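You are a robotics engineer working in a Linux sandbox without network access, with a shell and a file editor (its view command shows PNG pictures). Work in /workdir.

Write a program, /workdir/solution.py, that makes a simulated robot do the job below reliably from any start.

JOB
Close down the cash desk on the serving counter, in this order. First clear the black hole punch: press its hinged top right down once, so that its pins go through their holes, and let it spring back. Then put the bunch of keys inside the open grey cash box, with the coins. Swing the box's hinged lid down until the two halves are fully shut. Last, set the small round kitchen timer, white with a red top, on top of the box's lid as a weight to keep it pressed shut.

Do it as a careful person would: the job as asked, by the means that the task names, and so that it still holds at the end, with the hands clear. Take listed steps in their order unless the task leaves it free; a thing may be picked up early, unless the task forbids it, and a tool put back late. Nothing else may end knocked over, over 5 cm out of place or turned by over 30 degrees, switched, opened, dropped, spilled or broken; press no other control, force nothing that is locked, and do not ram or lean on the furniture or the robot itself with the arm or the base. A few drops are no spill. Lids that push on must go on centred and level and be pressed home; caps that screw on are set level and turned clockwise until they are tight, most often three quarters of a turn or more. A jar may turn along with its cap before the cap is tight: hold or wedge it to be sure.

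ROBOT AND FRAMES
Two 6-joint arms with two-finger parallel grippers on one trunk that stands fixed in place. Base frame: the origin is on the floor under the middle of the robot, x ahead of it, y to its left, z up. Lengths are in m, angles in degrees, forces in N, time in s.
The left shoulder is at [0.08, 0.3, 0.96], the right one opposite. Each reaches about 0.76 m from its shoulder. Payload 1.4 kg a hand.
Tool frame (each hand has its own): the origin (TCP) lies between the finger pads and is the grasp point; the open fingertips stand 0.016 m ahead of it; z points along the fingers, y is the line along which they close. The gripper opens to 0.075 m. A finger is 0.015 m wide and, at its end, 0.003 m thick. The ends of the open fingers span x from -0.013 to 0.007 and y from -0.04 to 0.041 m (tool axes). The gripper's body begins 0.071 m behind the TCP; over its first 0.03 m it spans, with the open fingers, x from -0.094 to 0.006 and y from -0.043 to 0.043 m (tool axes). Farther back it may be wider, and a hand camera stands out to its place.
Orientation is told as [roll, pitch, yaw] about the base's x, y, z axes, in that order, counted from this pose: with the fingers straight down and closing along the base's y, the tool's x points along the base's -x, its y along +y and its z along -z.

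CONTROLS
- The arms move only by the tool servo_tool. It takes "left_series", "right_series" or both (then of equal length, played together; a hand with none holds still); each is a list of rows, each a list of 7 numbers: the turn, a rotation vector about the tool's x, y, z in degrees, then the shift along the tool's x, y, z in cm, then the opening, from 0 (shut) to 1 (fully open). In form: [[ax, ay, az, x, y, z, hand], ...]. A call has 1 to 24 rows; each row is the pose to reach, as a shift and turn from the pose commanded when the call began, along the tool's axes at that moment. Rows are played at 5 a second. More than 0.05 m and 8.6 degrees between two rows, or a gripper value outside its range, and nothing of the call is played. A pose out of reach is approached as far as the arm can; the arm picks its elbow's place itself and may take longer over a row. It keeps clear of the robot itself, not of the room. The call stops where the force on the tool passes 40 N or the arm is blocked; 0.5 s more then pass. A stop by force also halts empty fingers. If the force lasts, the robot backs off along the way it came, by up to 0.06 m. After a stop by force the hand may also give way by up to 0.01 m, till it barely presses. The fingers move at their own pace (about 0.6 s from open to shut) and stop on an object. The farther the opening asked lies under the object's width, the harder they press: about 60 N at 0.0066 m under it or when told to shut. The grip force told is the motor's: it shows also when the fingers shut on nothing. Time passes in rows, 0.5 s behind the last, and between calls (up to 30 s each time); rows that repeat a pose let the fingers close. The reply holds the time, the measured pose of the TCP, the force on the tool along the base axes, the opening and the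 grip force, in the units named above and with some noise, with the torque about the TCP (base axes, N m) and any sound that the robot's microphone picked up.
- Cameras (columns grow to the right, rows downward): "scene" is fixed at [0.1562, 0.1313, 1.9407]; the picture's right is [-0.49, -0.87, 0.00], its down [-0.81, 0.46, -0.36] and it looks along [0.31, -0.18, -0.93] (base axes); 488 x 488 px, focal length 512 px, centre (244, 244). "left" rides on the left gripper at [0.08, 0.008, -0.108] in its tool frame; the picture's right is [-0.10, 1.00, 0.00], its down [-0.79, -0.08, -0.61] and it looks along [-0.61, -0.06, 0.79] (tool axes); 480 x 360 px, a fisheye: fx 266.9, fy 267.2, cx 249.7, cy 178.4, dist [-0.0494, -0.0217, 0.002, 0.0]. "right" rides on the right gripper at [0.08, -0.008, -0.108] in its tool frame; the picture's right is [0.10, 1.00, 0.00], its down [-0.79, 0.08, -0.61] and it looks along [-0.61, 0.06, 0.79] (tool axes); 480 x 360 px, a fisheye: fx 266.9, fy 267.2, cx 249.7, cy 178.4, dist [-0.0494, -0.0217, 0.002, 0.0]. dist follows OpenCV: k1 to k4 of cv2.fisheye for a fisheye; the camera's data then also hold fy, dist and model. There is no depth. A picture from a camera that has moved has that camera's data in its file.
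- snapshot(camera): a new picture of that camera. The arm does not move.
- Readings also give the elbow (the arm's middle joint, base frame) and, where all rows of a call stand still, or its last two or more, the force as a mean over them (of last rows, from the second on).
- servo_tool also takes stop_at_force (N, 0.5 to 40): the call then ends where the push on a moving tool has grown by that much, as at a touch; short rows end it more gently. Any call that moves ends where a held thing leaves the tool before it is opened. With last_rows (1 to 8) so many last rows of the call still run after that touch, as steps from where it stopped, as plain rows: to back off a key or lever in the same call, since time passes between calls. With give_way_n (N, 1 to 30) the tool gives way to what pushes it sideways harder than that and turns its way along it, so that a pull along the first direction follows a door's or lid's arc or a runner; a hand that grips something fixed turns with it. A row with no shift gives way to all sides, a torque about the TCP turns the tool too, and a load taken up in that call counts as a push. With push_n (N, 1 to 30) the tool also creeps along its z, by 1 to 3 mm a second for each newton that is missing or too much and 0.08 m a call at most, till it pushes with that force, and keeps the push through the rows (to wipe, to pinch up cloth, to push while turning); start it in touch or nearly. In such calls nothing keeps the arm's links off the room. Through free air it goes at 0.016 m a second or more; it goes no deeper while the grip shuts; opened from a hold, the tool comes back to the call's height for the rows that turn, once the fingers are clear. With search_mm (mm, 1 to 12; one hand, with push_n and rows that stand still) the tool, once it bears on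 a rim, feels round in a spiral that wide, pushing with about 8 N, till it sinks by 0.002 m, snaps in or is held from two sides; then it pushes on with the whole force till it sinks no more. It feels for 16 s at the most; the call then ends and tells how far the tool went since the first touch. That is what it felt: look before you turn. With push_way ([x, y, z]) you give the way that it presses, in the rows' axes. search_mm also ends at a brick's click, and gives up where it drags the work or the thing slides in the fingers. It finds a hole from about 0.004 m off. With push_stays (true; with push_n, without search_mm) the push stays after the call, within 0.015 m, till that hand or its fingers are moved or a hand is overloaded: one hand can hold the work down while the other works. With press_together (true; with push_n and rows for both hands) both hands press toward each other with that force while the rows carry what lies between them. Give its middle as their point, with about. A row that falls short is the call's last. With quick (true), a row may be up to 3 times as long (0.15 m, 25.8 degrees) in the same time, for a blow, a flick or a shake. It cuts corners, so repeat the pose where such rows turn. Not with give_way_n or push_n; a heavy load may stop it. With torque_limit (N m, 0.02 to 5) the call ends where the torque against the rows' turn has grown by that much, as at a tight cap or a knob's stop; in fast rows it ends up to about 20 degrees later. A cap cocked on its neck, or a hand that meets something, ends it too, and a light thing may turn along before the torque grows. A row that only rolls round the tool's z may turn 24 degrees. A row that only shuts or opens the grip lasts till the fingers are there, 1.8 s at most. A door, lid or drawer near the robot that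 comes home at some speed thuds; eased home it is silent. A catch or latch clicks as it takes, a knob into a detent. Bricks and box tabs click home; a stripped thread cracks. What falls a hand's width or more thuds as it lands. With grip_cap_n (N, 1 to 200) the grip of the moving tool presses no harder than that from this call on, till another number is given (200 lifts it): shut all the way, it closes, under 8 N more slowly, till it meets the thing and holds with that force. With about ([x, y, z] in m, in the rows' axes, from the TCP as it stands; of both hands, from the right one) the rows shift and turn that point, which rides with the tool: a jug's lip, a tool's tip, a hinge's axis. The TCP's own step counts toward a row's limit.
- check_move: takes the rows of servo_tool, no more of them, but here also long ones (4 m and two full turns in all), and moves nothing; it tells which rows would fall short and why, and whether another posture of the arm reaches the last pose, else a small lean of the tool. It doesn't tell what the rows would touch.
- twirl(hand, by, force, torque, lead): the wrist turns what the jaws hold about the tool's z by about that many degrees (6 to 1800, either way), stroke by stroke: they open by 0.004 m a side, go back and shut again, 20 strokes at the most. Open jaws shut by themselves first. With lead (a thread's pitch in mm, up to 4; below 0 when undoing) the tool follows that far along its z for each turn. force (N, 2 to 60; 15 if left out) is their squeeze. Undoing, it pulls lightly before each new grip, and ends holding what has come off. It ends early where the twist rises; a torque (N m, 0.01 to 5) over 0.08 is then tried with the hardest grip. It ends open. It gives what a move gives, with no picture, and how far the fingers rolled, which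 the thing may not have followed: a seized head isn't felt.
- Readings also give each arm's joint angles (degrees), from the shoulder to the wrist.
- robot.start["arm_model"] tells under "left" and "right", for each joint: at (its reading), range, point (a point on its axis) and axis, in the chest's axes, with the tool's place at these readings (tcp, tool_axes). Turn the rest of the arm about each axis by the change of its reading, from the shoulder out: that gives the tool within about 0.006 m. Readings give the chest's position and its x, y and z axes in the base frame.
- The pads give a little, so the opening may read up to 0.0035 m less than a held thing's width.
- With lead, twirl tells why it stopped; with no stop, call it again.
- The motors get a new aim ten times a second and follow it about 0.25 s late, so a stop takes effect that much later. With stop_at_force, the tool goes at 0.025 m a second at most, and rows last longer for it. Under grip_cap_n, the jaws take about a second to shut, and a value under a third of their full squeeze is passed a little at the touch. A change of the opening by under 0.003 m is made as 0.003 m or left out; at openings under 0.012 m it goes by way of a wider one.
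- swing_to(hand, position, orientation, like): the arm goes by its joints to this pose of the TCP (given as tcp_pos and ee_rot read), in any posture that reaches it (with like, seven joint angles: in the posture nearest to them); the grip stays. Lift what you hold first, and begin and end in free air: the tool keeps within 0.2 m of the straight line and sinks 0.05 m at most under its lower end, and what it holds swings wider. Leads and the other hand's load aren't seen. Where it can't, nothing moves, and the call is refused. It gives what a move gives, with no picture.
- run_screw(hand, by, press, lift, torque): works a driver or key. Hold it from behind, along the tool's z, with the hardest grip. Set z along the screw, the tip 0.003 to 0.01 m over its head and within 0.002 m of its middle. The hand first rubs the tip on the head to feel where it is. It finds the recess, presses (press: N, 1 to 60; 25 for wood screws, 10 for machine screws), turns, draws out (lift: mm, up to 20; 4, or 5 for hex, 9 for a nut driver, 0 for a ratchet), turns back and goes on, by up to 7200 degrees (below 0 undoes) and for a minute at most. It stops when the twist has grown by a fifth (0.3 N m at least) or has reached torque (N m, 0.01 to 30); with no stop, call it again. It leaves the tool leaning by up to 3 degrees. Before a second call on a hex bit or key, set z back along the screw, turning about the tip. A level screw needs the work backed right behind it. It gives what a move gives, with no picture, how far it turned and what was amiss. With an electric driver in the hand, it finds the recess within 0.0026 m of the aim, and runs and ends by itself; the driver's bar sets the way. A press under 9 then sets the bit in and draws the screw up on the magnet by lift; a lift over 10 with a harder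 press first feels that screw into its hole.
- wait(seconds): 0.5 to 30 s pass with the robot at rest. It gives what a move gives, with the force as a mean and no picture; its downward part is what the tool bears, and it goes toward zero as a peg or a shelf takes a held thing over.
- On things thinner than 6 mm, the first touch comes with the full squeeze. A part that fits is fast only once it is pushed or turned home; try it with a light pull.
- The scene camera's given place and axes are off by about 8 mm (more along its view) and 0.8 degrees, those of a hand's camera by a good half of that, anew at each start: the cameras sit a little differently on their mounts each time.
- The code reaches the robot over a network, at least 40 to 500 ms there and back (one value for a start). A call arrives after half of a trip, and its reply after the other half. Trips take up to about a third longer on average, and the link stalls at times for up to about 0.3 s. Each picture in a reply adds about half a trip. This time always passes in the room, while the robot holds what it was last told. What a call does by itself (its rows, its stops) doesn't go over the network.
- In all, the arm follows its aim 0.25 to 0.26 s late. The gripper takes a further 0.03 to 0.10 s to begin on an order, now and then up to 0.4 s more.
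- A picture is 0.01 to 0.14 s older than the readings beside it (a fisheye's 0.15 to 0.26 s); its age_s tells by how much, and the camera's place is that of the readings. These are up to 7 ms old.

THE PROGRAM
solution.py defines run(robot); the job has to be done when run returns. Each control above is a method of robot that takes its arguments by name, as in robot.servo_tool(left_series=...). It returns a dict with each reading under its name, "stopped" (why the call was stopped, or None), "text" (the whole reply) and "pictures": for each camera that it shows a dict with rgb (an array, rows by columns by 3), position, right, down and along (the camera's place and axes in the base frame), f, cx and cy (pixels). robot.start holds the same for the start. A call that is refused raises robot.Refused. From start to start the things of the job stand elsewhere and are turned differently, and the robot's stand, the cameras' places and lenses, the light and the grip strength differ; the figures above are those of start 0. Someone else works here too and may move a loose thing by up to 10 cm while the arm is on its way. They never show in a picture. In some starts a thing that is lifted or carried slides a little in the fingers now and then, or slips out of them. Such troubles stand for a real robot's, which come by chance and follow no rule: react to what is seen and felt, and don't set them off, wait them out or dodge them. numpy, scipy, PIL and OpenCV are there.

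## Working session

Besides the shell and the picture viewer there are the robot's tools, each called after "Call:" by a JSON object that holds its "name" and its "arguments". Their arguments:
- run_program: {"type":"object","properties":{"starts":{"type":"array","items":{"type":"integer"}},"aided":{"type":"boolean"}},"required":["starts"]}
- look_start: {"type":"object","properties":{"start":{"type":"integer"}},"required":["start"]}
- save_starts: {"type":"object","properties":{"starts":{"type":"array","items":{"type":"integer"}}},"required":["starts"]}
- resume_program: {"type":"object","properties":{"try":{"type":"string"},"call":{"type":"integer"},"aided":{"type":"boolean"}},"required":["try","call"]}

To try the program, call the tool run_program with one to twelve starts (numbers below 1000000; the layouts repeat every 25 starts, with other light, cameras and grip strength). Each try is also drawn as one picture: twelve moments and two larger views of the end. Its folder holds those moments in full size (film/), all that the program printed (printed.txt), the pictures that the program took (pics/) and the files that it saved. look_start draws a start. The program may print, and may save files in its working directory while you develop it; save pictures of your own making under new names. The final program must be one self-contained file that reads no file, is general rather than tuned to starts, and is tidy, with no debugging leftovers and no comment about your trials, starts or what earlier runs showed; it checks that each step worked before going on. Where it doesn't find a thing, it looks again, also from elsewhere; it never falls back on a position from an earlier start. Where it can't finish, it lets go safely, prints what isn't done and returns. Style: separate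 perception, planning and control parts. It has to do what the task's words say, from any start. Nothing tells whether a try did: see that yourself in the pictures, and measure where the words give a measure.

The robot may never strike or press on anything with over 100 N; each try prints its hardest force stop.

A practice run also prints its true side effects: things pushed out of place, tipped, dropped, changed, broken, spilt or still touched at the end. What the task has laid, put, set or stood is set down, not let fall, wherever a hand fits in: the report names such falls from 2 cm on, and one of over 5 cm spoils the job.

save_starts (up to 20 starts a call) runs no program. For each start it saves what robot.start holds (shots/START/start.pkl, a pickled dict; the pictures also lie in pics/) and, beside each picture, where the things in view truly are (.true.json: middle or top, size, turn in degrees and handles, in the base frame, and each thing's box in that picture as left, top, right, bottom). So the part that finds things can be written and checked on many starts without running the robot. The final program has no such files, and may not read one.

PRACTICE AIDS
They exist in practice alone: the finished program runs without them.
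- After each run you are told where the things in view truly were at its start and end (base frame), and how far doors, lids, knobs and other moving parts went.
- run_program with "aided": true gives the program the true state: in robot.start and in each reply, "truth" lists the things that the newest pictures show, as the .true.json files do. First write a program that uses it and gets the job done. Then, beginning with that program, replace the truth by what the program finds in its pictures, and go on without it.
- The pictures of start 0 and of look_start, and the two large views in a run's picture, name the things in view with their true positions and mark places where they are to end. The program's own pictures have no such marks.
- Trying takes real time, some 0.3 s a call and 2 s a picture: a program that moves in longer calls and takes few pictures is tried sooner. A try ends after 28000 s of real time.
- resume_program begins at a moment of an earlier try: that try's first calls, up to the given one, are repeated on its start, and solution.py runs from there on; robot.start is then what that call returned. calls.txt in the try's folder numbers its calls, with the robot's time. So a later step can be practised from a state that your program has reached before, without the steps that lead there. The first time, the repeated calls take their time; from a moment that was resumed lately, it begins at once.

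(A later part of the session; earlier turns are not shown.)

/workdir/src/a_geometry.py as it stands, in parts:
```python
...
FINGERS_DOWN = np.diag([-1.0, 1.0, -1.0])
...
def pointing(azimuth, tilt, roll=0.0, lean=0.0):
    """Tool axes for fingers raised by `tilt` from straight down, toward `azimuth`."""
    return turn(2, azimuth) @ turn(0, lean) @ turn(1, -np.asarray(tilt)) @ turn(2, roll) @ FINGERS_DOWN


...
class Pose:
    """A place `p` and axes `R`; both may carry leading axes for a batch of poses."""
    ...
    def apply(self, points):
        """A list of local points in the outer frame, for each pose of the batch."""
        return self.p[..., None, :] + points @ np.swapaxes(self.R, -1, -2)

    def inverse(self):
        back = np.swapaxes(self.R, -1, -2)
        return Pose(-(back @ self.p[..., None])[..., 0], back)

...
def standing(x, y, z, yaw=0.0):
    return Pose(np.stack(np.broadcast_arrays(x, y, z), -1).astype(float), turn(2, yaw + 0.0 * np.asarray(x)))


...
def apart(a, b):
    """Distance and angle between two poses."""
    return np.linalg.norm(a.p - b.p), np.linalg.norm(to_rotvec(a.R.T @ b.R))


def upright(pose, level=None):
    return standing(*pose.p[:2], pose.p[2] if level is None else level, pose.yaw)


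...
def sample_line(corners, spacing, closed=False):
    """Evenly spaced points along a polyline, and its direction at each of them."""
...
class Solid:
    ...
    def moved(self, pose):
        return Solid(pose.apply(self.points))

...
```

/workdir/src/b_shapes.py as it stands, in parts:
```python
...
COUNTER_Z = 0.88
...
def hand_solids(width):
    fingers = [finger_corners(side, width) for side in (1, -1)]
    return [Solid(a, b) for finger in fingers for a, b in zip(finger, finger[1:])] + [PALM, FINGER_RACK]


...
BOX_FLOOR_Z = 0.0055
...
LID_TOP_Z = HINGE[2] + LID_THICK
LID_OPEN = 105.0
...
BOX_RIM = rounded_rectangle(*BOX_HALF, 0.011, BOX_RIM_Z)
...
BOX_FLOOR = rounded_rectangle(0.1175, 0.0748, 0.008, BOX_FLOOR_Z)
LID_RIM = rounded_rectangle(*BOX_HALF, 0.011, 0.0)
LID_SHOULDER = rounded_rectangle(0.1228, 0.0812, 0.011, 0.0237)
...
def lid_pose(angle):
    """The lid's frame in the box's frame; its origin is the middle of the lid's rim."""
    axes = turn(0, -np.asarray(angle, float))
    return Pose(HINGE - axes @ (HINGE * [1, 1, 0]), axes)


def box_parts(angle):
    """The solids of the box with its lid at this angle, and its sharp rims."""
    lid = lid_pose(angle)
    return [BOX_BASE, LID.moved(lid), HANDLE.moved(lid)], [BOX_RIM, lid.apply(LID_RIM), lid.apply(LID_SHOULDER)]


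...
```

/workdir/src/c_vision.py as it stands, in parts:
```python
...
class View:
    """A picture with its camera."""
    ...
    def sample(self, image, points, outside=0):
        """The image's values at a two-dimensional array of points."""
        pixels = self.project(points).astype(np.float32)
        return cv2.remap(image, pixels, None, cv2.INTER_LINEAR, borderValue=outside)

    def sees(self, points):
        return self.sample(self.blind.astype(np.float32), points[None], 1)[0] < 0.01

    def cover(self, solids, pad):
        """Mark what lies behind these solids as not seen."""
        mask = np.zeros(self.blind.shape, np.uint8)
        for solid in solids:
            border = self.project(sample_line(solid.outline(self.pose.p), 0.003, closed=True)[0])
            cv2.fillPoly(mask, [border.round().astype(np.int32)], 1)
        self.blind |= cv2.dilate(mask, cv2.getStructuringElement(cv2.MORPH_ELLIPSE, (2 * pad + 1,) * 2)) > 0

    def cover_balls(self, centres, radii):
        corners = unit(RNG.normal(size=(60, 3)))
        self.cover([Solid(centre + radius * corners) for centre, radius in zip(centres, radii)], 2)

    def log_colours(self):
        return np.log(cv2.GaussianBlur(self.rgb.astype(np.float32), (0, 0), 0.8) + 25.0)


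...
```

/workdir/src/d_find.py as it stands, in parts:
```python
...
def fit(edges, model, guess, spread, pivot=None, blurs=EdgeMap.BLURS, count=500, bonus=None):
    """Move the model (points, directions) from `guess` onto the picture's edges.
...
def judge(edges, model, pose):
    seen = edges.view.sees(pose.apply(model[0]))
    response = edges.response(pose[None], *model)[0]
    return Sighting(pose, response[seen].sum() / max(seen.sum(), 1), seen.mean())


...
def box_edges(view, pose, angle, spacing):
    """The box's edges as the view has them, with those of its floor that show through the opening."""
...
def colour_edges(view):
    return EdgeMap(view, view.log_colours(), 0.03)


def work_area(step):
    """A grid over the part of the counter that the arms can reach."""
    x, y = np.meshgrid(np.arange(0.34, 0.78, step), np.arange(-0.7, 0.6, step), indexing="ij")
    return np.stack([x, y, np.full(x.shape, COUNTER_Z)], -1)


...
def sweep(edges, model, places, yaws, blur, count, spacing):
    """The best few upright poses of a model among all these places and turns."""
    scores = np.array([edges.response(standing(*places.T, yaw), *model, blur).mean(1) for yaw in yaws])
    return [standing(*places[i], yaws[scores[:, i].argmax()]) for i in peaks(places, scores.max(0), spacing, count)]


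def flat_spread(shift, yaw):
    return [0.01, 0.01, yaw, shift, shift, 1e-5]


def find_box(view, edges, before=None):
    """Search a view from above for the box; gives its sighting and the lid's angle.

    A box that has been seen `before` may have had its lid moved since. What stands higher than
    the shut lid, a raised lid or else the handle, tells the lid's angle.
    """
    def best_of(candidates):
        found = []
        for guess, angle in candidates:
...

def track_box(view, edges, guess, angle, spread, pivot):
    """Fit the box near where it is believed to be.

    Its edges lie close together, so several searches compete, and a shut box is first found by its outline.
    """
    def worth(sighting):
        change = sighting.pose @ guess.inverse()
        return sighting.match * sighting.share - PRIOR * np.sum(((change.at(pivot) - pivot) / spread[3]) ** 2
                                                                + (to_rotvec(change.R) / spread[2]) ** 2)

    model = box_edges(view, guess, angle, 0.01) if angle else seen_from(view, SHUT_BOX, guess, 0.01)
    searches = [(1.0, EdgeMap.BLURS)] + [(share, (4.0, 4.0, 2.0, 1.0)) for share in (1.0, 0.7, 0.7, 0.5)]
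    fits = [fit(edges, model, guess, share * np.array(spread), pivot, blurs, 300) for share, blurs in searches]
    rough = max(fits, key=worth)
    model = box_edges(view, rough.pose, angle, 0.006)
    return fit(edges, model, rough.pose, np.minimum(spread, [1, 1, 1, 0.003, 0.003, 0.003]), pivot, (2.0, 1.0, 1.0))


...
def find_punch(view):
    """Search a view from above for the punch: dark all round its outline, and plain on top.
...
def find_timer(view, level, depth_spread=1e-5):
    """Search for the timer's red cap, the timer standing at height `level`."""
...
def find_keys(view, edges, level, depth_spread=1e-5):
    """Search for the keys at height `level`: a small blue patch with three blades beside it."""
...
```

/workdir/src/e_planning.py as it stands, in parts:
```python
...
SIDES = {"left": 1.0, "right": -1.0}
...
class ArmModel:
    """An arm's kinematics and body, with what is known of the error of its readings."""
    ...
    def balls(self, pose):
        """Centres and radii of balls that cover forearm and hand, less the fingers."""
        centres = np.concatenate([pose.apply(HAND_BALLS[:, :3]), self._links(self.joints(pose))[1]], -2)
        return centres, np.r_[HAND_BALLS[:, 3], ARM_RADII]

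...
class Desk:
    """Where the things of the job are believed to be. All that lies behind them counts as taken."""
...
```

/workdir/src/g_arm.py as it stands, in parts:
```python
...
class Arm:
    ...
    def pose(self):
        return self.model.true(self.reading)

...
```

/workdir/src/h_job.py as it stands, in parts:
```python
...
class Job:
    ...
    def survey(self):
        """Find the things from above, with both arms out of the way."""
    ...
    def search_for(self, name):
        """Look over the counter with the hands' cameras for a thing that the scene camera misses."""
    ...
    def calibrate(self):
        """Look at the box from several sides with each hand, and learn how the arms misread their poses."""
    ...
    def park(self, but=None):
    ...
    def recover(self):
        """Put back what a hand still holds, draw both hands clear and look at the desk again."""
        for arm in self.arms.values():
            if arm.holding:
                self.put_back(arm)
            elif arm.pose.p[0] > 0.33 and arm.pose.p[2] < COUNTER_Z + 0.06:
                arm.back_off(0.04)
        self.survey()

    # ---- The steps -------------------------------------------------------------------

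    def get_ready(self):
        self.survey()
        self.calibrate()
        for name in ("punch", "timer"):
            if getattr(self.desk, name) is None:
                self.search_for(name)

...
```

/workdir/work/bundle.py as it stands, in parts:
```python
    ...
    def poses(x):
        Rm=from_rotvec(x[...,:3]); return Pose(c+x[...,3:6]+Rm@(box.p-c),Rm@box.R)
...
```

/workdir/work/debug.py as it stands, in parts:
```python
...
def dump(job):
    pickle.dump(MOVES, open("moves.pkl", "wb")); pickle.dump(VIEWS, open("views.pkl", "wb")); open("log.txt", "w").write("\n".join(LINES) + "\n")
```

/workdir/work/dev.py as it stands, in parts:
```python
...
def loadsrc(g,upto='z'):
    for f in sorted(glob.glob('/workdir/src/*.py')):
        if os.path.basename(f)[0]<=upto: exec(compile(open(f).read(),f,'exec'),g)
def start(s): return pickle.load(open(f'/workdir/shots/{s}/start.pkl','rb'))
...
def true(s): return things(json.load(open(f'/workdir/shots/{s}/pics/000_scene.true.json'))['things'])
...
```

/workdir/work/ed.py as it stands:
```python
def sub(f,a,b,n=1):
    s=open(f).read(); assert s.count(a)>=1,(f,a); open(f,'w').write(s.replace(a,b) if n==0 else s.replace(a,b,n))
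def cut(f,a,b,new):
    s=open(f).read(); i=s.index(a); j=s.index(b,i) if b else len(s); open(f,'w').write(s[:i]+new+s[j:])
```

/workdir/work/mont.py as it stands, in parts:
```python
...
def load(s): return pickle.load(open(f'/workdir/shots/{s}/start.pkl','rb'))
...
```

Call:
{"name": "save_starts", "arguments": {"starts": [340,341,342,343,344,345,346,347,348,349,350,351,352,353,354,355,356,357,358,359]}}

```text
shots/340: start.pkl, pics/000_scene.true.json, pics/000_right.true.json, pics/000_left.true.json
shots/341: start.pkl, pics/000_scene.true.json, pics/000_right.true.json, pics/000_left.true.json
shots/342: start.pkl, pics/000_scene.true.json, pics/000_right.true.json, pics/000_left.true.json
shots/343: start.pkl, pics/000_scene.true.json, pics/000_right.true.json, pics/000_left.true.json
shots/344: start.pkl, pics/000_scene.true.json, pics/000_right.true.json, pics/000_left.true.json
shots/345: start.pkl, pics/000_scene.true.json, pics/000_right.true.json, pics/000_left.true.json
shots/346: start.pkl, pics/000_scene.true.json, pics/000_right.true.json, pics/000_left.true.json
shots/347: start.pkl, pics/000_scene.true.json, pics/000_right.true.json, pics/000_left.true.json
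shots/348: start.pkl, pics/000_scene.true.json, pics/000_right.true.json, pics/000_left.true.json
shots/349: start.pkl, pics/000_scene.true.json, pics/000_right.true.json, pics/000_left.true.json
shots/350: start.pkl, pics/000_scene.true.json, pics/000_right.true.json, pics/000_left.true.json
shots/351: start.pkl, pics/000_scene.true.json, pics/000_right.true.json, pics/000_left.true.json
shots/352: start.pkl, pics/000_scene.true.json, pics/000_right.true.json, pics/000_left.true.json
shots/353: start.pkl, pics/000_scene.true.json, pics/000_right.true.json, pics/000_left.true.json
shots/354: start.pkl, pics/000_scene.true.json, pics/000_right.true.json, pics/000_left.true.json
shots/355: start.pkl, pics/000_scene.true.json, pics/000_right.true.json, pics/000_left.true.json
shots/356: start.pkl, pics/000_scene.true.json, pics/000_right.true.json, pics/000_left.true.json
shots/357: start.pkl, pics/000_scene.true.json, pics/000_right.true.json, pics/000_left.true.json
shots/358: start.pkl, pics/000_scene.true.json, pics/000_right.true.json, pics/000_left.true.json
shots/359: start.pkl, pics/000_scene.true.json, pics/000_right.true.json, pics/000_left.true.json
```

Call:
{"name": "save_starts", "arguments": {"starts": [360,361,362,363,364,365,366,367,368,369,370,371,372,373,374,375,376,377,378,379]}}

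```text
shots/360: start.pkl, pics/000_scene.true.json, pics/000_right.true.json, pics/000_left.true.json
shots/361: start.pkl, pics/000_scene.true.json, pics/000_right.true.json, pics/000_left.true.json
shots/362: start.pkl, pics/000_scene.true.json, pics/000_right.true.json, pics/000_left.true.json
shots/363: start.pkl, pics/000_scene.true.json, pics/000_right.true.json, pics/000_left.true.json
shots/364: start.pkl, pics/000_scene.true.json, pics/000_right.true.json, pics/000_left.true.json
shots/365: start.pkl, pics/000_scene.true.json, pics/000_right.true.json, pics/000_left.true.json
shots/366: start.pkl, pics/000_scene.true.json, pics/000_right.true.json, pics/000_left.true.json
shots/367: start.pkl, pics/000_scene.true.json, pics/000_right.true.json, pics/000_left.true.json
shots/368: start.pkl, pics/000_scene.true.json, pics/000_right.true.json, pics/000_left.true.json
shots/369: start.pkl, pics/000_scene.true.json, pics/000_right.true.json, pics/000_left.true.json
shots/370: start.pkl, pics/000_scene.true.json, pics/000_right.true.json, pics/000_left.true.json
shots/371: start.pkl, pics/000_scene.true.json, pics/000_right.true.json, pics/000_left.true.json
shots/372: start.pkl, pics/000_scene.true.json, pics/000_right.true.json, pics/000_left.true.json
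shots/373: start.pkl, pics/000_scene.true.json, pics/000_right.true.json, pics/000_left.true.json
shots/374: start.pkl, pics/000_scene.true.json, pics/000_right.true.json, pics/000_left.true.json
shots/375: start.pkl, pics/000_scene.true.json, pics/000_right.true.json, pics/000_left.true.json
shots/376: start.pkl, pics/000_scene.true.json, pics/000_right.true.json, pics/000_left.true.json
shots/377: start.pkl, pics/000_scene.true.json, pics/000_right.true.json, pics/000_left.true.json
shots/378: start.pkl, pics/000_scene.true.json, pics/000_right.true.json, pics/000_left.true.json
shots/379: start.pkl, pics/000_scene.true.json, pics/000_right.true.json, pics/000_left.true.json
```

Call:
{"name": "save_starts", "arguments": {"starts": [380,381,382,383,384,385,386,387,388,389,390,391,392,393,394,395,396,397,398,399]}}

```text
shots/380: start.pkl, pics/000_scene.true.json, pics/000_right.true.json, pics/000_left.true.json
shots/381: start.pkl, pics/000_scene.true.json, pics/000_right.true.json, pics/000_left.true.json
shots/382: start.pkl, pics/000_scene.true.json, pics/000_right.true.json, pics/000_left.true.json
shots/383: start.pkl, pics/000_scene.true.json, pics/000_right.true.json, pics/000_left.true.json
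shots/384: start.pkl, pics/000_scene.true.json, pics/000_right.true.json, pics/000_left.true.json
shots/385: start.pkl, pics/000_scene.true.json, pics/000_right.true.json, pics/000_left.true.json
shots/386: start.pkl, pics/000_scene.true.json, pics/000_right.true.json, pics/000_left.true.json
shots/387: start.pkl, pics/000_scene.true.json, pics/000_right.true.json, pics/000_left.true.json
shots/388: start.pkl, pics/000_scene.true.json, pics/000_right.true.json, pics/000_left.true.json
shots/389: start.pkl, pics/000_scene.true.json, pics/000_right.true.json, pics/000_left.true.json
shots/390: start.pkl, pics/000_scene.true.json, pics/000_right.true.json, pics/000_left.true.json
shots/391: start.pkl, pics/000_scene.true.json, pics/000_right.true.json, pics/000_left.true.json
shots/392: start.pkl, pics/000_scene.true.json, pics/000_right.true.json, pics/000_left.true.json
shots/393: start.pkl, pics/000_scene.true.json, pics/000_right.true.json, pics/000_left.true.json
shots/394: start.pkl, pics/000_scene.true.json, pics/000_right.true.json, pics/000_left.true.json
shots/395: start.pkl, pics/000_scene.true.json, pics/000_right.true.json, pics/000_left.true.json
shots/396: start.pkl, pics/000_scene.true.json, pics/000_right.true.json, pics/000_left.true.json
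shots/397: start.pkl, pics/000_scene.true.json, pics/000_right.true.json, pics/000_left.true.json
shots/398: start.pkl, pics/000_scene.true.json, pics/000_right.true.json, pics/000_left.true.json
shots/399: start.pkl, pics/000_scene.true.json, pics/000_right.true.json, pics/000_left.true.json
```

```bash
cd /workdir && cat > work/boxset.py <<'EOF'
"""Scene views with true places: the first survey of each run, and the saved starts."""
import sys; sys.path.insert(0,'/workdir/work')
from dev import *
_log=log
loadsrc(globals(),'f')
def pic(path):
    p=json.load(open(path+'.json')); p['rgb']=cv2.imread(path+'.png')[...,::-1].copy(); return p
def truth(s):
    out={}
    for k in (s%25,s%25+25,300+s%25,325+s%25,350+s%25):
        if os.path.exists(f'/workdir/shots/{k}'):
            t=true(k)
            for a,b in (('box','cash box'),('timer','kitchen timer'),('keys','bunch of keys'),('punch','hole punch')):
                if b in t and a not in out: out[a]=standing(*t[b]['centre'][:2],COUNTER_Z,t[b]['yaw'])
    return out
def masked(v,poses):
    for h,P in poses.items():
        v.cover([x.moved(P) for x in hand_solids(.075)],3); v.cover_balls(*ArmModel(h).balls(P))
    return v
def cases():
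    seen=set()
    for D in sorted(glob.glob('/workdir/runs/*_start*'),reverse=True):
        s=int(D.split('start')[1]); f=D+'/pics/004_scene'
        if s in seen or not os.path.exists(f+'.png') or int(D.split('/')[-1][:3])<14: continue
        seen.add(s)
        yield f'run{s}',s,lambda f=f: masked(View(pic(f)),{h:Pose(np.array([0.23,0.42*SIDES[h],1.02]),pointing(20*SIDES[h],15)) for h in SIDES})
    for D in sorted(glob.glob('/workdir/shots/*')):
        s=int(D.split('/')[-1])
        def make(s=s):
            S=start(s)
            return masked(View(S['pictures']['scene']),{h:Pose(np.array(S[h+'_tcp_pos']),Rotation.from_euler('xyz',S[h+'_ee_rot'],degrees=True).as_matrix()@FINGERS_DOWN) for h in SIDES})
        yield f'shot{s}',s,make
EOF
cat > work/t_box4.py <<'EOF'
from boxset import *
part,parts=int(sys.argv[1]),int(sys.argv[2]); out=[]
for i,(name,s,make) in enumerate(cases()):
    if i%parts!=part: continue
    v=make(); e=colour_edges(v); T=truth(s)['box']; t=time.time()
    b,lid=find_box(v,e); dt=time.time()-t
    d=1000*np.linalg.norm((b.pose.p-T.p)[:2]); a=(b.pose.yaw-T.yaw+180)%360-180
    print(name,s%25,f'merit {b.merit:.2f} share {b.share:.2f} off {d:.0f} yaw {a:.0f} dz {1000*(b.pose.p[2]-COUNTER_Z):.0f} {dt:.1f}s','BAD' if d>50 or abs(a)>5 else '',flush=True)
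EOF
cd work; export OMP_NUM_THREADS=1; (python3 t_box4.py 0 2 > o1.txt & python3 t_box4.py 1 2 > o2.txt; wait); cat o1.txt o2.txt | wc -l; cat o1.txt o2.txt | grep BAD; cat o1.txt o2.txt | sort -k4 -n | head -14
```

```text
Still running in the background as job /tmp/bash_jobs.1000/dc26450c36f1 (pid 13048).
```

```bash
cat /tmp/bash_jobs.1000/dc26450c36f1/stdout /tmp/bash_jobs.1000/dc26450c36f1/stderr; cd /workdir/work; cp o1.txt base1.txt; cp o2.txt base2.txt; cat o1.txt o2.txt | awk '{print $12}' | sort -n | sed -n '1,4p;$p'; cat o1.txt o2.txt | awk '{print $8}' | sort -n | tail -5
```

```text
246
shot356 6 merit 0.38 share 1.00 off 294 yaw -94 dz 4 3.8s BAD
run248 23 merit 0.39 share 1.00 off 391 yaw 72 dz -8 4.3s BAD
shot356 6 merit 0.38 share 1.00 off 294 yaw -94 dz 4 3.8s BAD
run248 23 merit 0.39 share 1.00 off 391 yaw 72 dz -8 4.3s BAD
run257 7 merit 0.42 share 1.00 off 10 yaw -1 dz -17 4.6s 
shot306 6 merit 0.46 share 1.00 off 24 yaw 0 dz 2 4.4s 
run156 6 merit 0.50 share 1.00 off 11 yaw -0 dz -4 4.3s 
shot23 23 merit 0.50 share 1.00 off 13 yaw 0 dz -4 4.7s 
shot305 5 merit 0.50 share 1.00 off 35 yaw -0 dz -13 4.9s 
shot330 5 merit 0.50 share 1.00 off 8 yaw 0 dz -1 4.4s 
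shot395 20 merit 0.50 share 1.00 off 21 yaw 1 dz -13 4.9s 
run120 20 merit 0.51 share 1.00 off 10 yaw 0 dz -7 4.5s 
run243 18 merit 0.51 share 1.00 off 3 yaw 0 dz -6 4.8s 
run253 3 merit 0.51 share 1.00 off 11 yaw -0 dz -16 4.5s 
run256 6 merit 0.51 share 1.00 off 29 yaw -0 dz -14 3.9s 
run3 3 merit 0.51 share 1.00 off 9 yaw -1 dz -15 4.8s 
-32
-30
-27
-27
20
35
35
35
294
391
```

```bash
cd /workdir/work && cat > t_box5.py <<'EOF'
from boxset import *
part,parts=int(sys.argv[1]),int(sys.argv[2]); out=[]
grid=np.array([(x,y,BOX_FLOOR_Z) for x in np.linspace(-.1,.1,41) for y in np.linspace(-.05,.05,21)])
for i,(name,s,make) in enumerate(cases()):
    if i%parts!=part: continue
    view=make(); edges=colour_edges(view); T=truth(s)['box']; col=view.log_colours()
    places = work_area(0.008).reshape(-1, 3); places = places[view.sees(places)]
    guesses = sweep(edges, sample_line(BOX_RIM, 0.025, True), places, np.arange(0, 180, 4.0), 2.0, 10, 0.025)
    guesses += [guess @ standing(0, 0, 0, 180) for guess in guesses]
    rows=[]
    for guess in guesses:
        model = box_edges(view, guess, LID_OPEN, 0.012)
        g = fit(edges, model, guess, flat_spread(0.005, 2.0), blurs=(2.0, 1.0), count=150)
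        hi=model[0][:, 2] > LID_TOP_Z + 0.003
        high=judge(edges,[p[hi] for p in model],g.pose).merit; low=judge(edges,[p[~hi] for p in model],g.pose).merit
        rows.append(dict(merit=g.merit,high=high,low=low,d=np.linalg.norm((g.pose.p-T.p)[:2]),a=abs((g.pose.yaw-T.yaw+180)%360-180),floor=view.sample(col,g.pose.apply(grid)[None])[0]))
    out.append((name,rows))
pickle.dump(out,open(f'cand{part}.pkl','wb'))
EOF
export OMP_NUM_THREADS=1; time (python3 t_box5.py 0 2 & python3 t_box5.py 1 2; wait)
cat > t_box6.py <<'EOF'
import pickle,numpy as np
C=pickle.load(open('cand0.pkl','rb'))+pickle.load(open('cand1.pkl','rb'))
def mott(r): return np.diff(np.percentile(r['floor'].mean(1),[30,90]))[0]
def coins(r):
    w=r['floor'][:,0]-r['floor'][:,2]; return np.mean(w-np.median(w)>0.25)
S={'old':lambda r:r['merit']+.5*r['high'],
   'merit':lambda r:r['merit'],
   'min':lambda r:r['merit']+.5*min(r['high'],r['low']),
   'min1':lambda r:r['merit']+min(r['high'],r['low']),
   'old+coins':lambda r:r['merit']+.5*r['high']+2*min(coins(r),.08),
   'old-mott':lambda r:r['merit']+.5*r['high']-.5*max(mott(r)-.25,0),
   'min+coins':lambda r:r['merit']+.5*min(r['high'],r['low'])+2*min(coins(r),.08),
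   'min-mott':lambda r:r['merit']+.5*min(r['high'],r['low'])-.5*max(mott(r)-.25,0)}
for k,f in S.items():
    m=[];mf=[]
    for name,rows in C:
        ok=[f(r) for r in rows if r['d']<.05 and r['a']<6]; no=[f(r) for r in rows if r['d']>.08 or 10<r['a']<170]; fl=[f(r) for r in rows if r['d']<.08 and r['a']>170]
        m.append((round(float(max(ok,default=0)-max(no)),2),name)); mf.append((round(float(max(ok,default=0)-max(fl,default=0)),2),name))
    print(k,sorted(m)[:7],'\n     flip',sorted(mf)[:4])
best=[max((r for r in rows if r['d']<.05 and r['a']<6),key=S['old']) for n,rows in C]
print('true coins',np.percentile([coins(r) for r in best],[0,1,5,50,100]),'mott',np.percentile([mott(r) for r in best],[0,50,95,99,100]))
no=[r for n,rows in C for r in rows if r['d']>.15]
print('false coins',np.percentile([coins(r) for r in no],[50,80,90,99]),'mott',np.percentile([mott(r) for r in no],[0,1,5,20,50]))
EOF
python3 t_box6.py
```

```text
old [(-0.01, 'shot356'), (-0.0, 'run248'), (0.04, 'shot346'), (0.07, 'shot28'), (0.1, 'run4'), (0.1, 'shot4'), (0.11, 'shot321')] 
     flip [(0.08, 'shot28'), (0.12, 'shot4'), (0.13, 'shot16'), (0.13, 'shot346')]
merit [(-0.01, 'shot321'), (0.01, 'run248'), (0.04, 'shot28'), (0.05, 'shot356'), (0.06, 'run241'), (0.09, 'run170'), (0.09, 'run256')] 
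     flip [(0.01, 'shot4'), (0.02, 'shot28'), (0.02, 'shot313'), (0.03, 'shot16')]
min [(-0.01, 'shot356'), (0.04, 'run248'), (0.07, 'shot28'), (0.11, 'shot321'), (0.11, 'shot346'), (0.14, 'run242'), (0.15, 'run216')] 
     flip [(0.08, 'shot28'), (0.12, 'shot4'), (0.13, 'shot16'), (0.13, 'shot346')]
min1 [(-0.06, 'shot356'), (0.06, 'run248'), (0.06, 'shot28'), (0.08, 'shot346'), (0.15, 'run242'), (0.16, 'run251'), (0.17, 'run216')] 
     flip [(0.13, 'shot28'), (0.21, 'shot346'), (0.22, 'shot16'), (0.23, 'run16')]
old+coins [(0.08, 'shot356'), (0.13, 'shot28'), (0.14, 'run251'), (0.15, 'run216'), (0.16, 'run248'), (0.17, 'run16'), (0.18, 'run219')] 
     flip [(0.08, 'shot28'), (0.12, 'shot4'), (0.13, 'shot16'), (0.13, 'shot346')]
old-mott [(0.07, 'shot28'), (0.1, 'run4'), (0.1, 'shot4'), (0.12, 'run248'), (0.14, 'run251'), (0.15, 'run216'), (0.17, 'run16')] 
     flip [(0.08, 'shot28'), (0.12, 'shot4'), (0.13, 'shot16'), (0.13, 'shot346')]
min+coins [(0.08, 'shot356'), (0.13, 'shot28'), (0.15, 'run216'), (0.15, 'run251'), (0.17, 'run16'), (0.18, 'run219'), (0.18, 'shot16')] 
     flip [(0.08, 'shot28'), (0.12, 'shot4'), (0.13, 'shot16'), (0.13, 'shot346')]
min-mott [(0.07, 'shot28'), (0.15, 'run216'), (0.15, 'run251'), (0.16, 'run248'), (0.17, 'run16'), (0.17, 'run219'), (0.18, 'shot16')] 
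     flip [(0.08, 'shot28'), (0.12, 'shot4'), (0.13, 'shot16'), (0.13, 'shot346')]
true coins [0.01626016 0.04698026 0.0952381  0.15911731 0.17653891] mott [0.03829288 0.08663487 0.19174719 0.24185669 0.28055   ]
false coins [0.01277584 0.03019744 0.07665505 0.17073171] mott [0.00320005 0.01269306 0.05880852 0.25741329 0.6481657 ]
real	4m43.833s
user	9m16.488s
sys	0m2.683s
```

```bash
cd /workdir && sed -n '/^class Desk/,/^def /p' src/e_planning.py; grep -n "def plan_view" -A42 src/f_plans.py; cat work/x_short.py; cat work/build.sh
```

```text
class Desk:
    """Where the things of the job are believed to be. All that lies behind them counts as taken."""
    box: Pose = None
    lid: float = LID_OPEN
    punch: Pose = None
    timer: Pose = None
    keys: Pose = None
    back: float = 0.5
    doubt: float = 0.0

    def extend(self):
        """Move the back of the free room behind every thing that has been seen."""
        shapes = ((self.box, np.vstack([part.points for part in box_parts(self.lid)[0]])),
                  (self.punch, PUNCH_BASE.points), (self.timer, TIMER.points), (self.keys, circle(0.04, 0.0)))
        for pose, points in shapes:
            if pose is not None:
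                self.back = max(self.back, pose.apply(points)[:, 0].max() + 0.03)

    def over_box(self, pose, inset):
        """Whether a thing's middle is at least `inset` inside the box's outline."""
        return pose is not None and bool(np.all(np.abs(self.box.inverse().at(pose.p)[:2]) < BOX_HALF - inset))

    def timer_on_lid(self):
        """Whether the timer stands on the shut lid, and not on its handle."""
        on_top = self.lid == 0.0 and self.over_box(self.timer, 0.015)
        return on_top and abs(self.box.inverse().at(self.timer.p)[1]) > 0.03

    def lid_block(self, angle):
        return upright_block(self.box @ lid_pose(angle), BOX_HALF, LID_THICK)

    def _named(self):
        blocks = {"counter": slab((0.0, 2), (-2, 2), (0, COUNTER_Z)),
                  "back": slab((self.back, 2), (-2, 2), (0, 2)),
                  "robot": slab((-1, 0.14), (-0.1, 0.1), (0, 2))}
        if self.box is None:
            blocks["unknown"] = slab((0.34, 2), (-2, 2), (0, COUNTER_Z + 0.24))
        else:
            blocks["walls"] = upright_block(self.box, BOX_HALF, BOX_RIM_Z, hollow=True)
            blocks["lid"] = self.lid_block(self.lid)
            blocks["handle"] = upright_block(self.box @ lid_pose(self.lid), HANDLE_HALF, LID_THICK + 0.011, 0.004)
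        if self.punch is not None:
            blocks["punch"] = upright_block(self.punch, (0.051, 0.0545), 0.074)
        if self.timer is not None:
            blocks["timer"] = upright_block(self.timer, (TIMER_RADIUS,) * 2, TIMER_HEIGHT, TIMER_RADIUS)
        return blocks

    def blocks(self, *without):
        return [block for name, block in self._named().items() if name not in without]

    def in_transit(self):
        """Obstacles on a long way: there the hand also keeps above small things, wherever they are."""
        small_things = slab((0.0, 2), (-2, 2), (0, COUNTER_Z + 0.055))
        return [replace(block, doubt=self.doubt) for block in self.blocks()] + [small_things]

    def only(self, *names):
        return [block for name, block in self._named().items() if name in names]


def joint_path(corners, count):
78:def plan_view(arm, desk, points, distances, earlier=()):
79-    """A pose from which the hand's camera sees these points, unlike the `earlier` ones; or None."""
80-    tries, middle = 20000, points.mean(0)
81-    swing, tilt, roll = RNG.uniform([-75, 0, -100], [75, 65, 100], (tries, 3)).T
82-    axes = pointing(arm.bearing(middle) + swing, tilt, roll)
83-    ahead = RNG.uniform([-0.04, -0.1, distances[0]], [0.04, 0.1, distances[1]], (tries, 3))
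84-    poses = Pose(middle - (axes @ ahead[..., None])[..., 0], axes)
85-    poses = poses[arm.slack(poses) > 3]
86-    joints = arm.joints(poses)
87-    changes = [np.linalg.norm(joints - arm.joints(pose), axis=1) for pose in earlier]
88-    novelty = np.min(changes + [np.full(len(joints), 70)], axis=0)
89-    cost = shortage(share_in_view(desk, poses, points), 0.95, 0.65, 0.4)
90-    cost += (np.abs(joints[:, 4:]).sum(1) / 110) ** 2 + (70 - novelty) / 20
91-    plan = best_path(arm, poses[:, None], cost, FULL_OPENING, desk.in_transit(), gap=0.025)
92-    return None if plan.poses is None else plan.poses[0]
93-
94-
95-def plan_press(arm, desk, point, stroke, *pressed):
96-    """Shut fingers that look at `point`, touch it and push it by `stroke`."""
97-    swing, tilt, roll = combinations(np.arange(-40, 41, 10.0), np.arange(0, 61, 3.0), np.arange(-90, 91, 30.0))
98-    axes = pointing(arm.bearing(point) + swing, tilt, roll)
99-    touch = resting_on(Pose(point - axes @ TIP, axes), finger_points(0.0).reshape(-1, 3), point[2])
100-    paths = stack([touch.backed(0.04).shifted(0.01 * UP), touch.shifted(0.015 * UP), touch, touch.shifted(stroke)], 1)
101-    cost = tilt / 15 + (swing / 25) ** 2 + np.abs(roll) / 30
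102-    return best_path(arm, paths, cost, 0.0, desk.blocks(*pressed), desk.only(*pressed))
103-
104-
105-def plan_punch_press(arm, desk):
106-    """The fingers' ends go on the lever's crest; on its slope they would slide."""
107-    crest = desk.punch.at(PUNCH_CREST)
108-    return plan_press(arm, desk, crest, (desk.punch @ lever_pose(PUNCH_STROKE)).at(PUNCH_CREST) - crest, "punch")
109-
110-
111-def plan_lid_press(arm, desk):
112-    spots = (desk.box @ lid_pose(0.0)).apply(np.array([(u, -0.058, LID_THICK) for u in (0.0, -0.04, 0.04)]))
113-    plans = [plan_press(arm, desk, spot, -0.002 * UP, "lid", "walls") for spot in spots]
114-    return cheapest(replace(plan, cost=plan.cost + extra) for plan, extra in zip(plans, (0, 1, 1)))
115-
116-
117-def plan_key_drop(arm, desk, keys_in_tool):
118-    """Lower the held keys onto the floor of the box, about as level as they lay."""
119-    u, v, heading, pitch, lean, slant = combinations(
120-        np.arange(-0.066, 0.07, 0.022), np.arange(-0.024, 0.025, 0.016), np.arange(-180, 180, 12.0),


def run(robot):
    job = Job(robot); watch(job)
    try:
        for step in (job.get_ready, job.clear_punch, job.stow_keys):
            log("  STEP", step.__name__)
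            if not attempt(job, step): print("FAILED", step.__name__); return
    finally:
        dump(job)
cd /workdir; cat src/*.py work/debug.py $1 > solution.py; python3 -c "import ast;ast.parse(open('solution.py').read())"; python3 -m pyflakes solution.py 2>/dev/null | head
```

```bash
cd /workdir && cp -r src work/src_031 && python3 - <<'EOF'
import sys; sys.path.insert(0,'/workdir/work')
from ed import *
cut('src/d_find.py','def find_box(','def track_box(','''def mottling(view, brightness, points):
    """How unevenly bright a surface is, apart from small dark things that lie on it."""
    return np.diff(np.percentile(view.sample(brightness, points[None]), [30, 90]))[0]


def find_box(view, edges, before=None):
    """Search a view from above for the box; gives its sighting and the lid's angle.

    At first its plain floor tells the box from clutter. A box that has been seen `before` is sought near there,
    and its lid may have been moved since. What stands higher than the shut lid, a raised lid or else the handle,
    tells the lid's angle.
    """
    brightness = view.log_colours().mean(2)

    def clutter(pose):
        return 0.5 * max(mottling(view, brightness, pose.apply(BOX_FLOOR_GRID)) - 0.25, 0) if before is None else 0.0

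    def best_of(candidates, count):
        found = []
        for guess, angle in candidates:
            model = box_edges(view, guess, angle, 0.012)
            sighting = fit(edges, model, guess, flat_spread(0.005, 2.0), blurs=(2.0, 1.0), count=150)
            high = judge(edges, [part[model[0][:, 2] > LID_TOP_Z + 0.003] for part in model], sighting.pose)
            found.append((sighting.merit + 0.5 * high.merit - clutter(sighting.pose), sighting.pose, angle))
        return [entry[1:] for entry in sorted(found, key=lambda entry: -entry[0])[:count]]

    def around(candidates, shifts):
        return [(pose @ standing(x, y, 0), angle) for (pose, angle), x, y in product(candidates, shifts, shifts)]

    places = work_area(0.008).reshape(-1, 3)
    places = places[view.sees(places)]
    kinds = [(BOX_RIM, (LID_OPEN,))]
    if before is not None:
        places = places[np.linalg.norm(places - before.p, axis=1) < 0.15]
        kinds = [(BOX_RIM, (LID_OPEN, 95.0, 85.0, 75.0)), (lid_pose(0.0).apply(LID_SHOULDER), (0.0,))]
    candidates = []
    for top, angles in kinds:
        guesses = sweep(edges, sample_line(top, 0.025, True), places, np.arange(0, 180, 4.0), 2.0, 10, 0.025)
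        guesses += [guess @ standing(0, 0, 0, 180) for guess in guesses]
        if before is not None:
            guesses = [guess for guess in guesses if apart(guess, before)[1] < 45][:4] + [upright(before, COUNTER_Z)]
        candidates += product(guesses, angles)
    candidates = best_of(around(best_of(candidates, 4), (-0.012, 0.0, 0.012)), 1)
    pose, angle = best_of(around(candidates, np.linspace(-0.016, 0.016, 5)), 1)[0]
    sighting = track_box(view, edges, pose, angle, [0.3, 0.3, 1.0, 0.005, 0.005, 0.01], pose.p)
    return replace(sighting, match=sighting.match - clutter(sighting.pose)), angle


''')
sub('src/b_shapes.py','LID_RIM = rounded','BOX_FLOOR_GRID = np.array(list(product(np.linspace(-0.1, 0.1, 41), np.linspace(-0.05, 0.05, 21), [BOX_FLOOR_Z])))\nLID_RIM = rounded')
sub('src/h_job.py','''        self.survey()
        self.calibrate()
''','''        self.survey()
        try:
            self.calibrate()
        except Trouble:
            # What was taken for the box may be something else: start afresh with the hands' cameras.
            self.park()
            self.desk, self.scene_fix = Desk(), None
            self.search_for("box")
            raise
''')
EOF
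grep -n "places\b" src/d_find.py | head -20; cd work; export OMP_NUM_THREADS=1; (python3 t_box4.py 0 2 > o1.txt & python3 t_box4.py 1 2 > o2.txt; wait); cat o1.txt o2.txt | wc -l; cat o1.txt o2.txt | grep BAD; cat o1.txt o2.txt | sort -k4 -n | head -10
```

```text
72:def sweep(edges, model, places, yaws, blur, count, spacing):
73:    """The best few upright poses of a model among all these places and turns."""
74:    scores = np.array([edges.response(standing(*places.T, yaw), *model, blur).mean(1) for yaw in yaws])
75:    return [standing(*places[i], yaws[scores[:, i].argmax()]) for i in peaks(places, scores.max(0), spacing, count)]
111:    places = work_area(0.008).reshape(-1, 3)
112:    places = places[view.sees(places)]
115:        places = places[np.linalg.norm(places - before.p, axis=1) < 0.15]
119:        guesses = sweep(edges, sample_line(top, 0.025, True), places, np.arange(0, 180, 4.0), 2.0, 10, 0.025)
178:    places = work_area(0.008).reshape(-1, 3)
179:    places = places[view.sees(places)]
184:    for pose in sweep(dark, foot, places, np.arange(-45, 45, 9.0), 4.0, 8, 0.06):
244:    places = grid.reshape(-1, 3)
245:    for spot, head in product(places[peaks(places, patches.ravel(), 0.03, 6)], KEY_BLUE):
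Still running in the background as job /tmp/bash_jobs.1000/fe4b9594706a (pid 13261).
```

```bash
tail -n 12 /tmp/bash_jobs.1000/fe4b9594706a/stdout; cat /tmp/bash_jobs.1000/fe4b9594706a/stderr; cd /workdir/work; cat o1.txt o2.txt | grep -E "run248|shot356|run257|shot306"; cat o1.txt o2.txt | awk '{print $8}' | sort -n | tail -3; python3 - <<'EOF'
a={l.split()[0]:l.split() for f in ('base1.txt','base2.txt') for l in open(f)}
b={l.split()[0]:l.split() for f in ('o1.txt','o2.txt') for l in open(f)}
d=sorted((round(float(b[k][3])-float(a[k][3]),2),k) for k in a); print(d[:6],d[-6:])
EOF
```

```text
245:    for spot, head in product(places[peaks(places, patches.ravel(), 0.03, 6)], KEY_BLUE):
246
run257 7 merit 0.41 share 1.00 off 10 yaw -1 dz -15 6.2s 
shot306 6 merit 0.46 share 1.00 off 24 yaw 0 dz 1 6.6s 
run248 23 merit 0.48 share 1.00 off 7 yaw -0 dz 17 6.8s 
run156 6 merit 0.50 share 1.00 off 12 yaw -0 dz -3 5.4s 
shot23 23 merit 0.50 share 1.00 off 13 yaw 0 dz -4 6.5s 
shot330 5 merit 0.50 share 1.00 off 8 yaw 0 dz -2 6.4s 
shot395 20 merit 0.50 share 1.00 off 21 yaw 1 dz -12 5.8s 
run120 20 merit 0.51 share 1.00 off 9 yaw 0 dz -11 6.3s 
run243 18 merit 0.51 share 1.00 off 3 yaw 0 dz -7 6.1s 
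run253 3 merit 0.51 share 1.00 off 11 yaw -0 dz -15 6.3s 
run257 7 merit 0.41 share 1.00 off 10 yaw -1 dz -15 6.2s 
shot356 6 merit 0.53 share 1.00 off 4 yaw 0 dz -16 6.1s 
run248 23 merit 0.48 share 1.00 off 7 yaw -0 dz 17 6.8s 
shot306 6 merit 0.46 share 1.00 off 24 yaw 0 dz 1 6.6s 
34
35
35
[(-0.03, 'shot353'), (-0.02, 'run164'), (-0.01, 'run1'), (-0.01, 'run121'), (-0.01, 'run170'), (-0.01, 'run2')] [(0.01, 'shot397'), (0.02, 'run213'), (0.02, 'run252'), (0.02, 'shot305'), (0.09, 'run248'), (0.15, 'shot356')]
```

```bash
cd /workdir && python3 - <<'EOF'
import sys; sys.path.insert(0,'/workdir/work')
from ed import *
sub('src/d_find.py','''        places = places[np.linalg.norm(places - before.p, axis=1) < 0.15]
''','')
sub('src/d_find.py','''            guesses = [guess for guess in guesses if apart(guess, before)[1] < 45][:4] + [upright(before, COUNTER_Z)]
''','''            guesses = [guess for guess in guesses if np.all(np.less(apart(guess, before), (0.15, 45)))]
            guesses = guesses[:4] + [upright(before, COUNTER_Z)]
''')
EOF
cd work; cat > t_rest.py <<'EOF'
from boxset import *
part,parts=int(sys.argv[1]),int(sys.argv[2])
for i,(name,s,make) in enumerate(cases()):
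    if i%parts!=part: continue
    v=make(); E=colour_edges(v); T=truth(s); B=T['box']
    fits=[track_box(v,E,B@standing(x,y,0),LID_OPEN,[0.3,0.3,1.0,0.008,0.008,0.012],B.p) for x,y in ((0,0),(.02,0),(-.02,0),(0,.02),(0,-.02))]
    b=max(fits,key=lambda f:f.merit); v.pose=B@b.pose.inverse()@v.pose; D=Desk(B)
    o=f'{name} {s%25}'
    top=find_timer(v,COUNTER_Z+LID_TOP_Z)
    res=[('timer',find_timer(v,COUNTER_Z),.3),('keys',find_keys(v,E,COUNTER_Z),.29)]
    v.cover([p.moved(B) for p in box_parts(105)[0]],1)
    res.append(('punch',find_punch(v),.25))
    for n,k,lim in res:
        d=1000*np.linalg.norm((k.pose.p-T[n].p)[:2]) if n in T else -1
        o+=f' | {n} {k.merit:.2f} {d:.0f} '+('MISS' if k.merit<lim else 'FALSE' if d>30 else 'ok')
    print(o,flush=True)
EOF
export OMP_NUM_THREADS=1; (python3 t_rest.py 0 2 > s1.txt & python3 t_rest.py 1 2 > s2.txt; wait); cat s1.txt s2.txt | wc -l; for n in timer keys punch; do echo $n $(cat s1.txt s2.txt | grep -cE "$n [-0-9. ]+MISS") missed; done;  cat s1.txt s2.txt | grep FALSE; cat s1.txt s2.txt | grep ^run | grep MISS
```

```text
Still running in the background as job /tmp/bash_jobs.1000/693d5207da15 (pid 13393).
```

```bash
cat /tmp/bash_jobs.1000/693d5207da15/stdout /tmp/bash_jobs.1000/693d5207da15/stderr; cd /workdir/work; cat s1.txt s2.txt | grep ^shot | grep MISS | head -40
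```

```text
246
timer 36 missed
keys 14 missed
punch 0 missed
run257 7 | timer 0.25 1 MISS | keys 0.43 4 ok | punch 0.52 2 ok
run255 5 | timer 0.23 1 MISS | keys 0.42 1 ok | punch 0.45 2 ok
run231 6 | timer 0.10 2 MISS | keys 0.49 4 ok | punch 0.54 5 ok
run206 6 | timer 0.07 2 MISS | keys 0.49 4 ok | punch 0.47 6 ok
run158 8 | timer 0.68 4 ok | keys 0.20 124 MISS | punch 0.50 6 ok
run169 19 | timer 0.68 1 ok | keys 0.25 27 MISS | punch 0.49 1 ok
run6 6 | timer 0.07 1 MISS | keys 0.50 5 ok | punch 0.56 4 ok
run246 21 | timer 0.22 3 MISS | keys 0.45 2 ok | punch 0.47 5 ok
run230 5 | timer 0.24 2 MISS | keys 0.42 2 ok | punch 0.44 2 ok
run221 21 | timer 0.23 1 MISS | keys 0.48 5 ok | punch 0.57 4 ok
run157 7 | timer 0.26 0 MISS | keys 0.32 3 ok | punch 0.48 1 ok
run171 21 | timer 0.22 3 MISS | keys 0.46 3 ok | punch 0.47 6 ok
run152 2 | timer 0.67 2 ok | keys 0.19 731 MISS | punch 0.50 3 ok
run121 21 | timer 0.23 2 MISS | keys 0.52 2 ok | punch 0.48 5 ok
shot18 18 | timer 0.22 4 MISS | keys 0.48 3 ok | punch 0.47 4 ok
shot21 21 | timer 0.22 2 MISS | keys 0.47 2 ok | punch 0.46 5 ok
shot23 23 | timer 0.22 4 MISS | keys 0.45 3 ok | punch 0.43 5 ok
shot27 2 | timer 0.68 4 ok | keys 0.26 849 MISS | punch 0.44 6 ok
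shot30 5 | timer 0.20 1 MISS | keys 0.37 2 ok | punch 0.48 3 ok
shot301 1 | timer 0.74 2 ok | keys 0.23 463 MISS | punch 0.43 1 ok
shot305 5 | timer 0.28 2 MISS | keys 0.43 6 ok | punch 0.40 4 ok
shot307 7 | timer 0.29 1 MISS | keys 0.19 673 MISS | punch 0.43 2 ok
shot32 7 | timer 0.28 2 MISS | keys 0.42 1 ok | punch 0.43 6 ok
shot321 21 | timer 0.23 2 MISS | keys 0.46 5 ok | punch 0.42 5 ok
shot327 2 | timer 0.69 3 ok | keys 0.29 26 MISS | punch 0.29 7 ok
shot330 5 | timer 0.27 0 MISS | keys 0.39 2 ok | punch 0.45 1 ok
shot349 24 | timer 0.29 4 MISS | keys 0.47 2 ok | punch 0.44 5 ok
shot356 6 | timer 0.10 2 MISS | keys 0.43 0 ok | punch 0.52 4 ok
shot358 8 | timer 0.71 5 ok | keys 0.23 1 MISS | punch 0.49 7 ok
shot365 15 | timer 0.21 5 MISS | keys 0.41 3 ok | punch 0.49 5 ok
shot381 6 | timer 0.09 2 MISS | keys 0.42 4 ok | punch 0.48 5 ok
shot383 8 | timer 0.76 1 ok | keys 0.23 401 MISS | punch 0.44 2 ok
shot396 21 | timer 0.23 2 MISS | keys 0.43 1 ok | punch 0.48 5 ok
shot6 6 | timer 0.08 1 MISS | keys 0.42 5 ok | punch 0.55 4 ok
shot1 1 | timer 0.70 1 ok | keys 0.26 492 MISS | punch 0.41 2 ok
shot26 1 | timer 0.69 2 ok | keys 0.18 440 MISS | punch 0.47 1 ok
shot306 6 | timer 0.24 3 MISS | keys 0.43 2 ok | punch 0.44 5 ok
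shot308 8 | timer 0.66 2 ok | keys 0.24 219 MISS | punch 0.58 4 ok
shot31 6 | timer 0.08 3 MISS | keys 0.36 2 ok | punch 0.43 4 ok
shot324 24 | timer 0.27 6 MISS | keys 0.38 2 ok | punch 0.45 7 ok
shot346 21 | timer 0.27 2 MISS | keys 0.42 2 ok | punch 0.41 5 ok
shot355 5 | timer 0.25 1 MISS | keys 0.44 7 ok | punch 0.41 3 ok
shot357 7 | timer 0.23 1 MISS | keys 0.43 2 ok | punch 0.45 1 ok
shot359 9 | timer 0.65 4 ok | keys 0.27 8 MISS | punch 0.46 7 ok
shot371 21 | timer 0.24 2 MISS | keys 0.45 5 ok | punch 0.57 5 ok
shot382 7 | timer 0.29 2 MISS | keys 0.43 1 ok | punch 0.54 5 ok
shot399 24 | timer 0.69 4 ok | keys 0.23 460 MISS | punch 0.39 6 ok
shot5 5 | timer 0.22 1 MISS | keys 0.42 1 ok | punch 0.48 1 ok
shot7 7 | timer 0.23 1 MISS | keys 0.43 2 ok | punch 0.44 1 ok
```

```bash
cd /workdir/work; cat > t_later.py <<'EOF'
from boxset import *
part,parts=int(sys.argv[1]),int(sys.argv[2])
park={h:Pose(np.array([0.23,0.42*SIDES[h],1.02]),pointing(20*SIDES[h],15)) for h in SIDES}
for i,D in enumerate(sorted(glob.glob('/workdir/runs/029_*')+glob.glob('/workdir/runs/03[01]_*'))):
    if i%parts!=part: continue
    s=int(D.split('start')[1]); T=truth(s)['box']
    P=[p[:-4] for p in sorted(glob.glob(D+'/pics/*_scene.png'))][1:]
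    v=masked(View(pic(P[0])),park); b,_=find_box(v,colour_edges(v)); box=upright(b.pose,COUNTER_Z); fix=box@b.pose.inverse()
    o=f'{s}'
    for p in P[:4]+P[4:][-1:]:
        v=masked(View(pic(p)),park); v.pose=fix@v.pose
        q,lid=find_box(v,colour_edges(v),box)
        o+=f' | {os.path.basename(p)[:3]} lid {lid:.0f} {q.merit:.2f} {1000*np.linalg.norm((q.pose.p-box.p)[:2]):.0f}mm'
    print(o,flush=True)
EOF
export OMP_NUM_THREADS=1; (python3 t_later.py 0 2 > s1.txt & python3 t_later.py 1 2 > s2.txt; wait); cat s1.txt s2.txt | sort
```

```text
Still running in the background as job /tmp/bash_jobs.1000/cbe2b016c57e (pid 13772).
```

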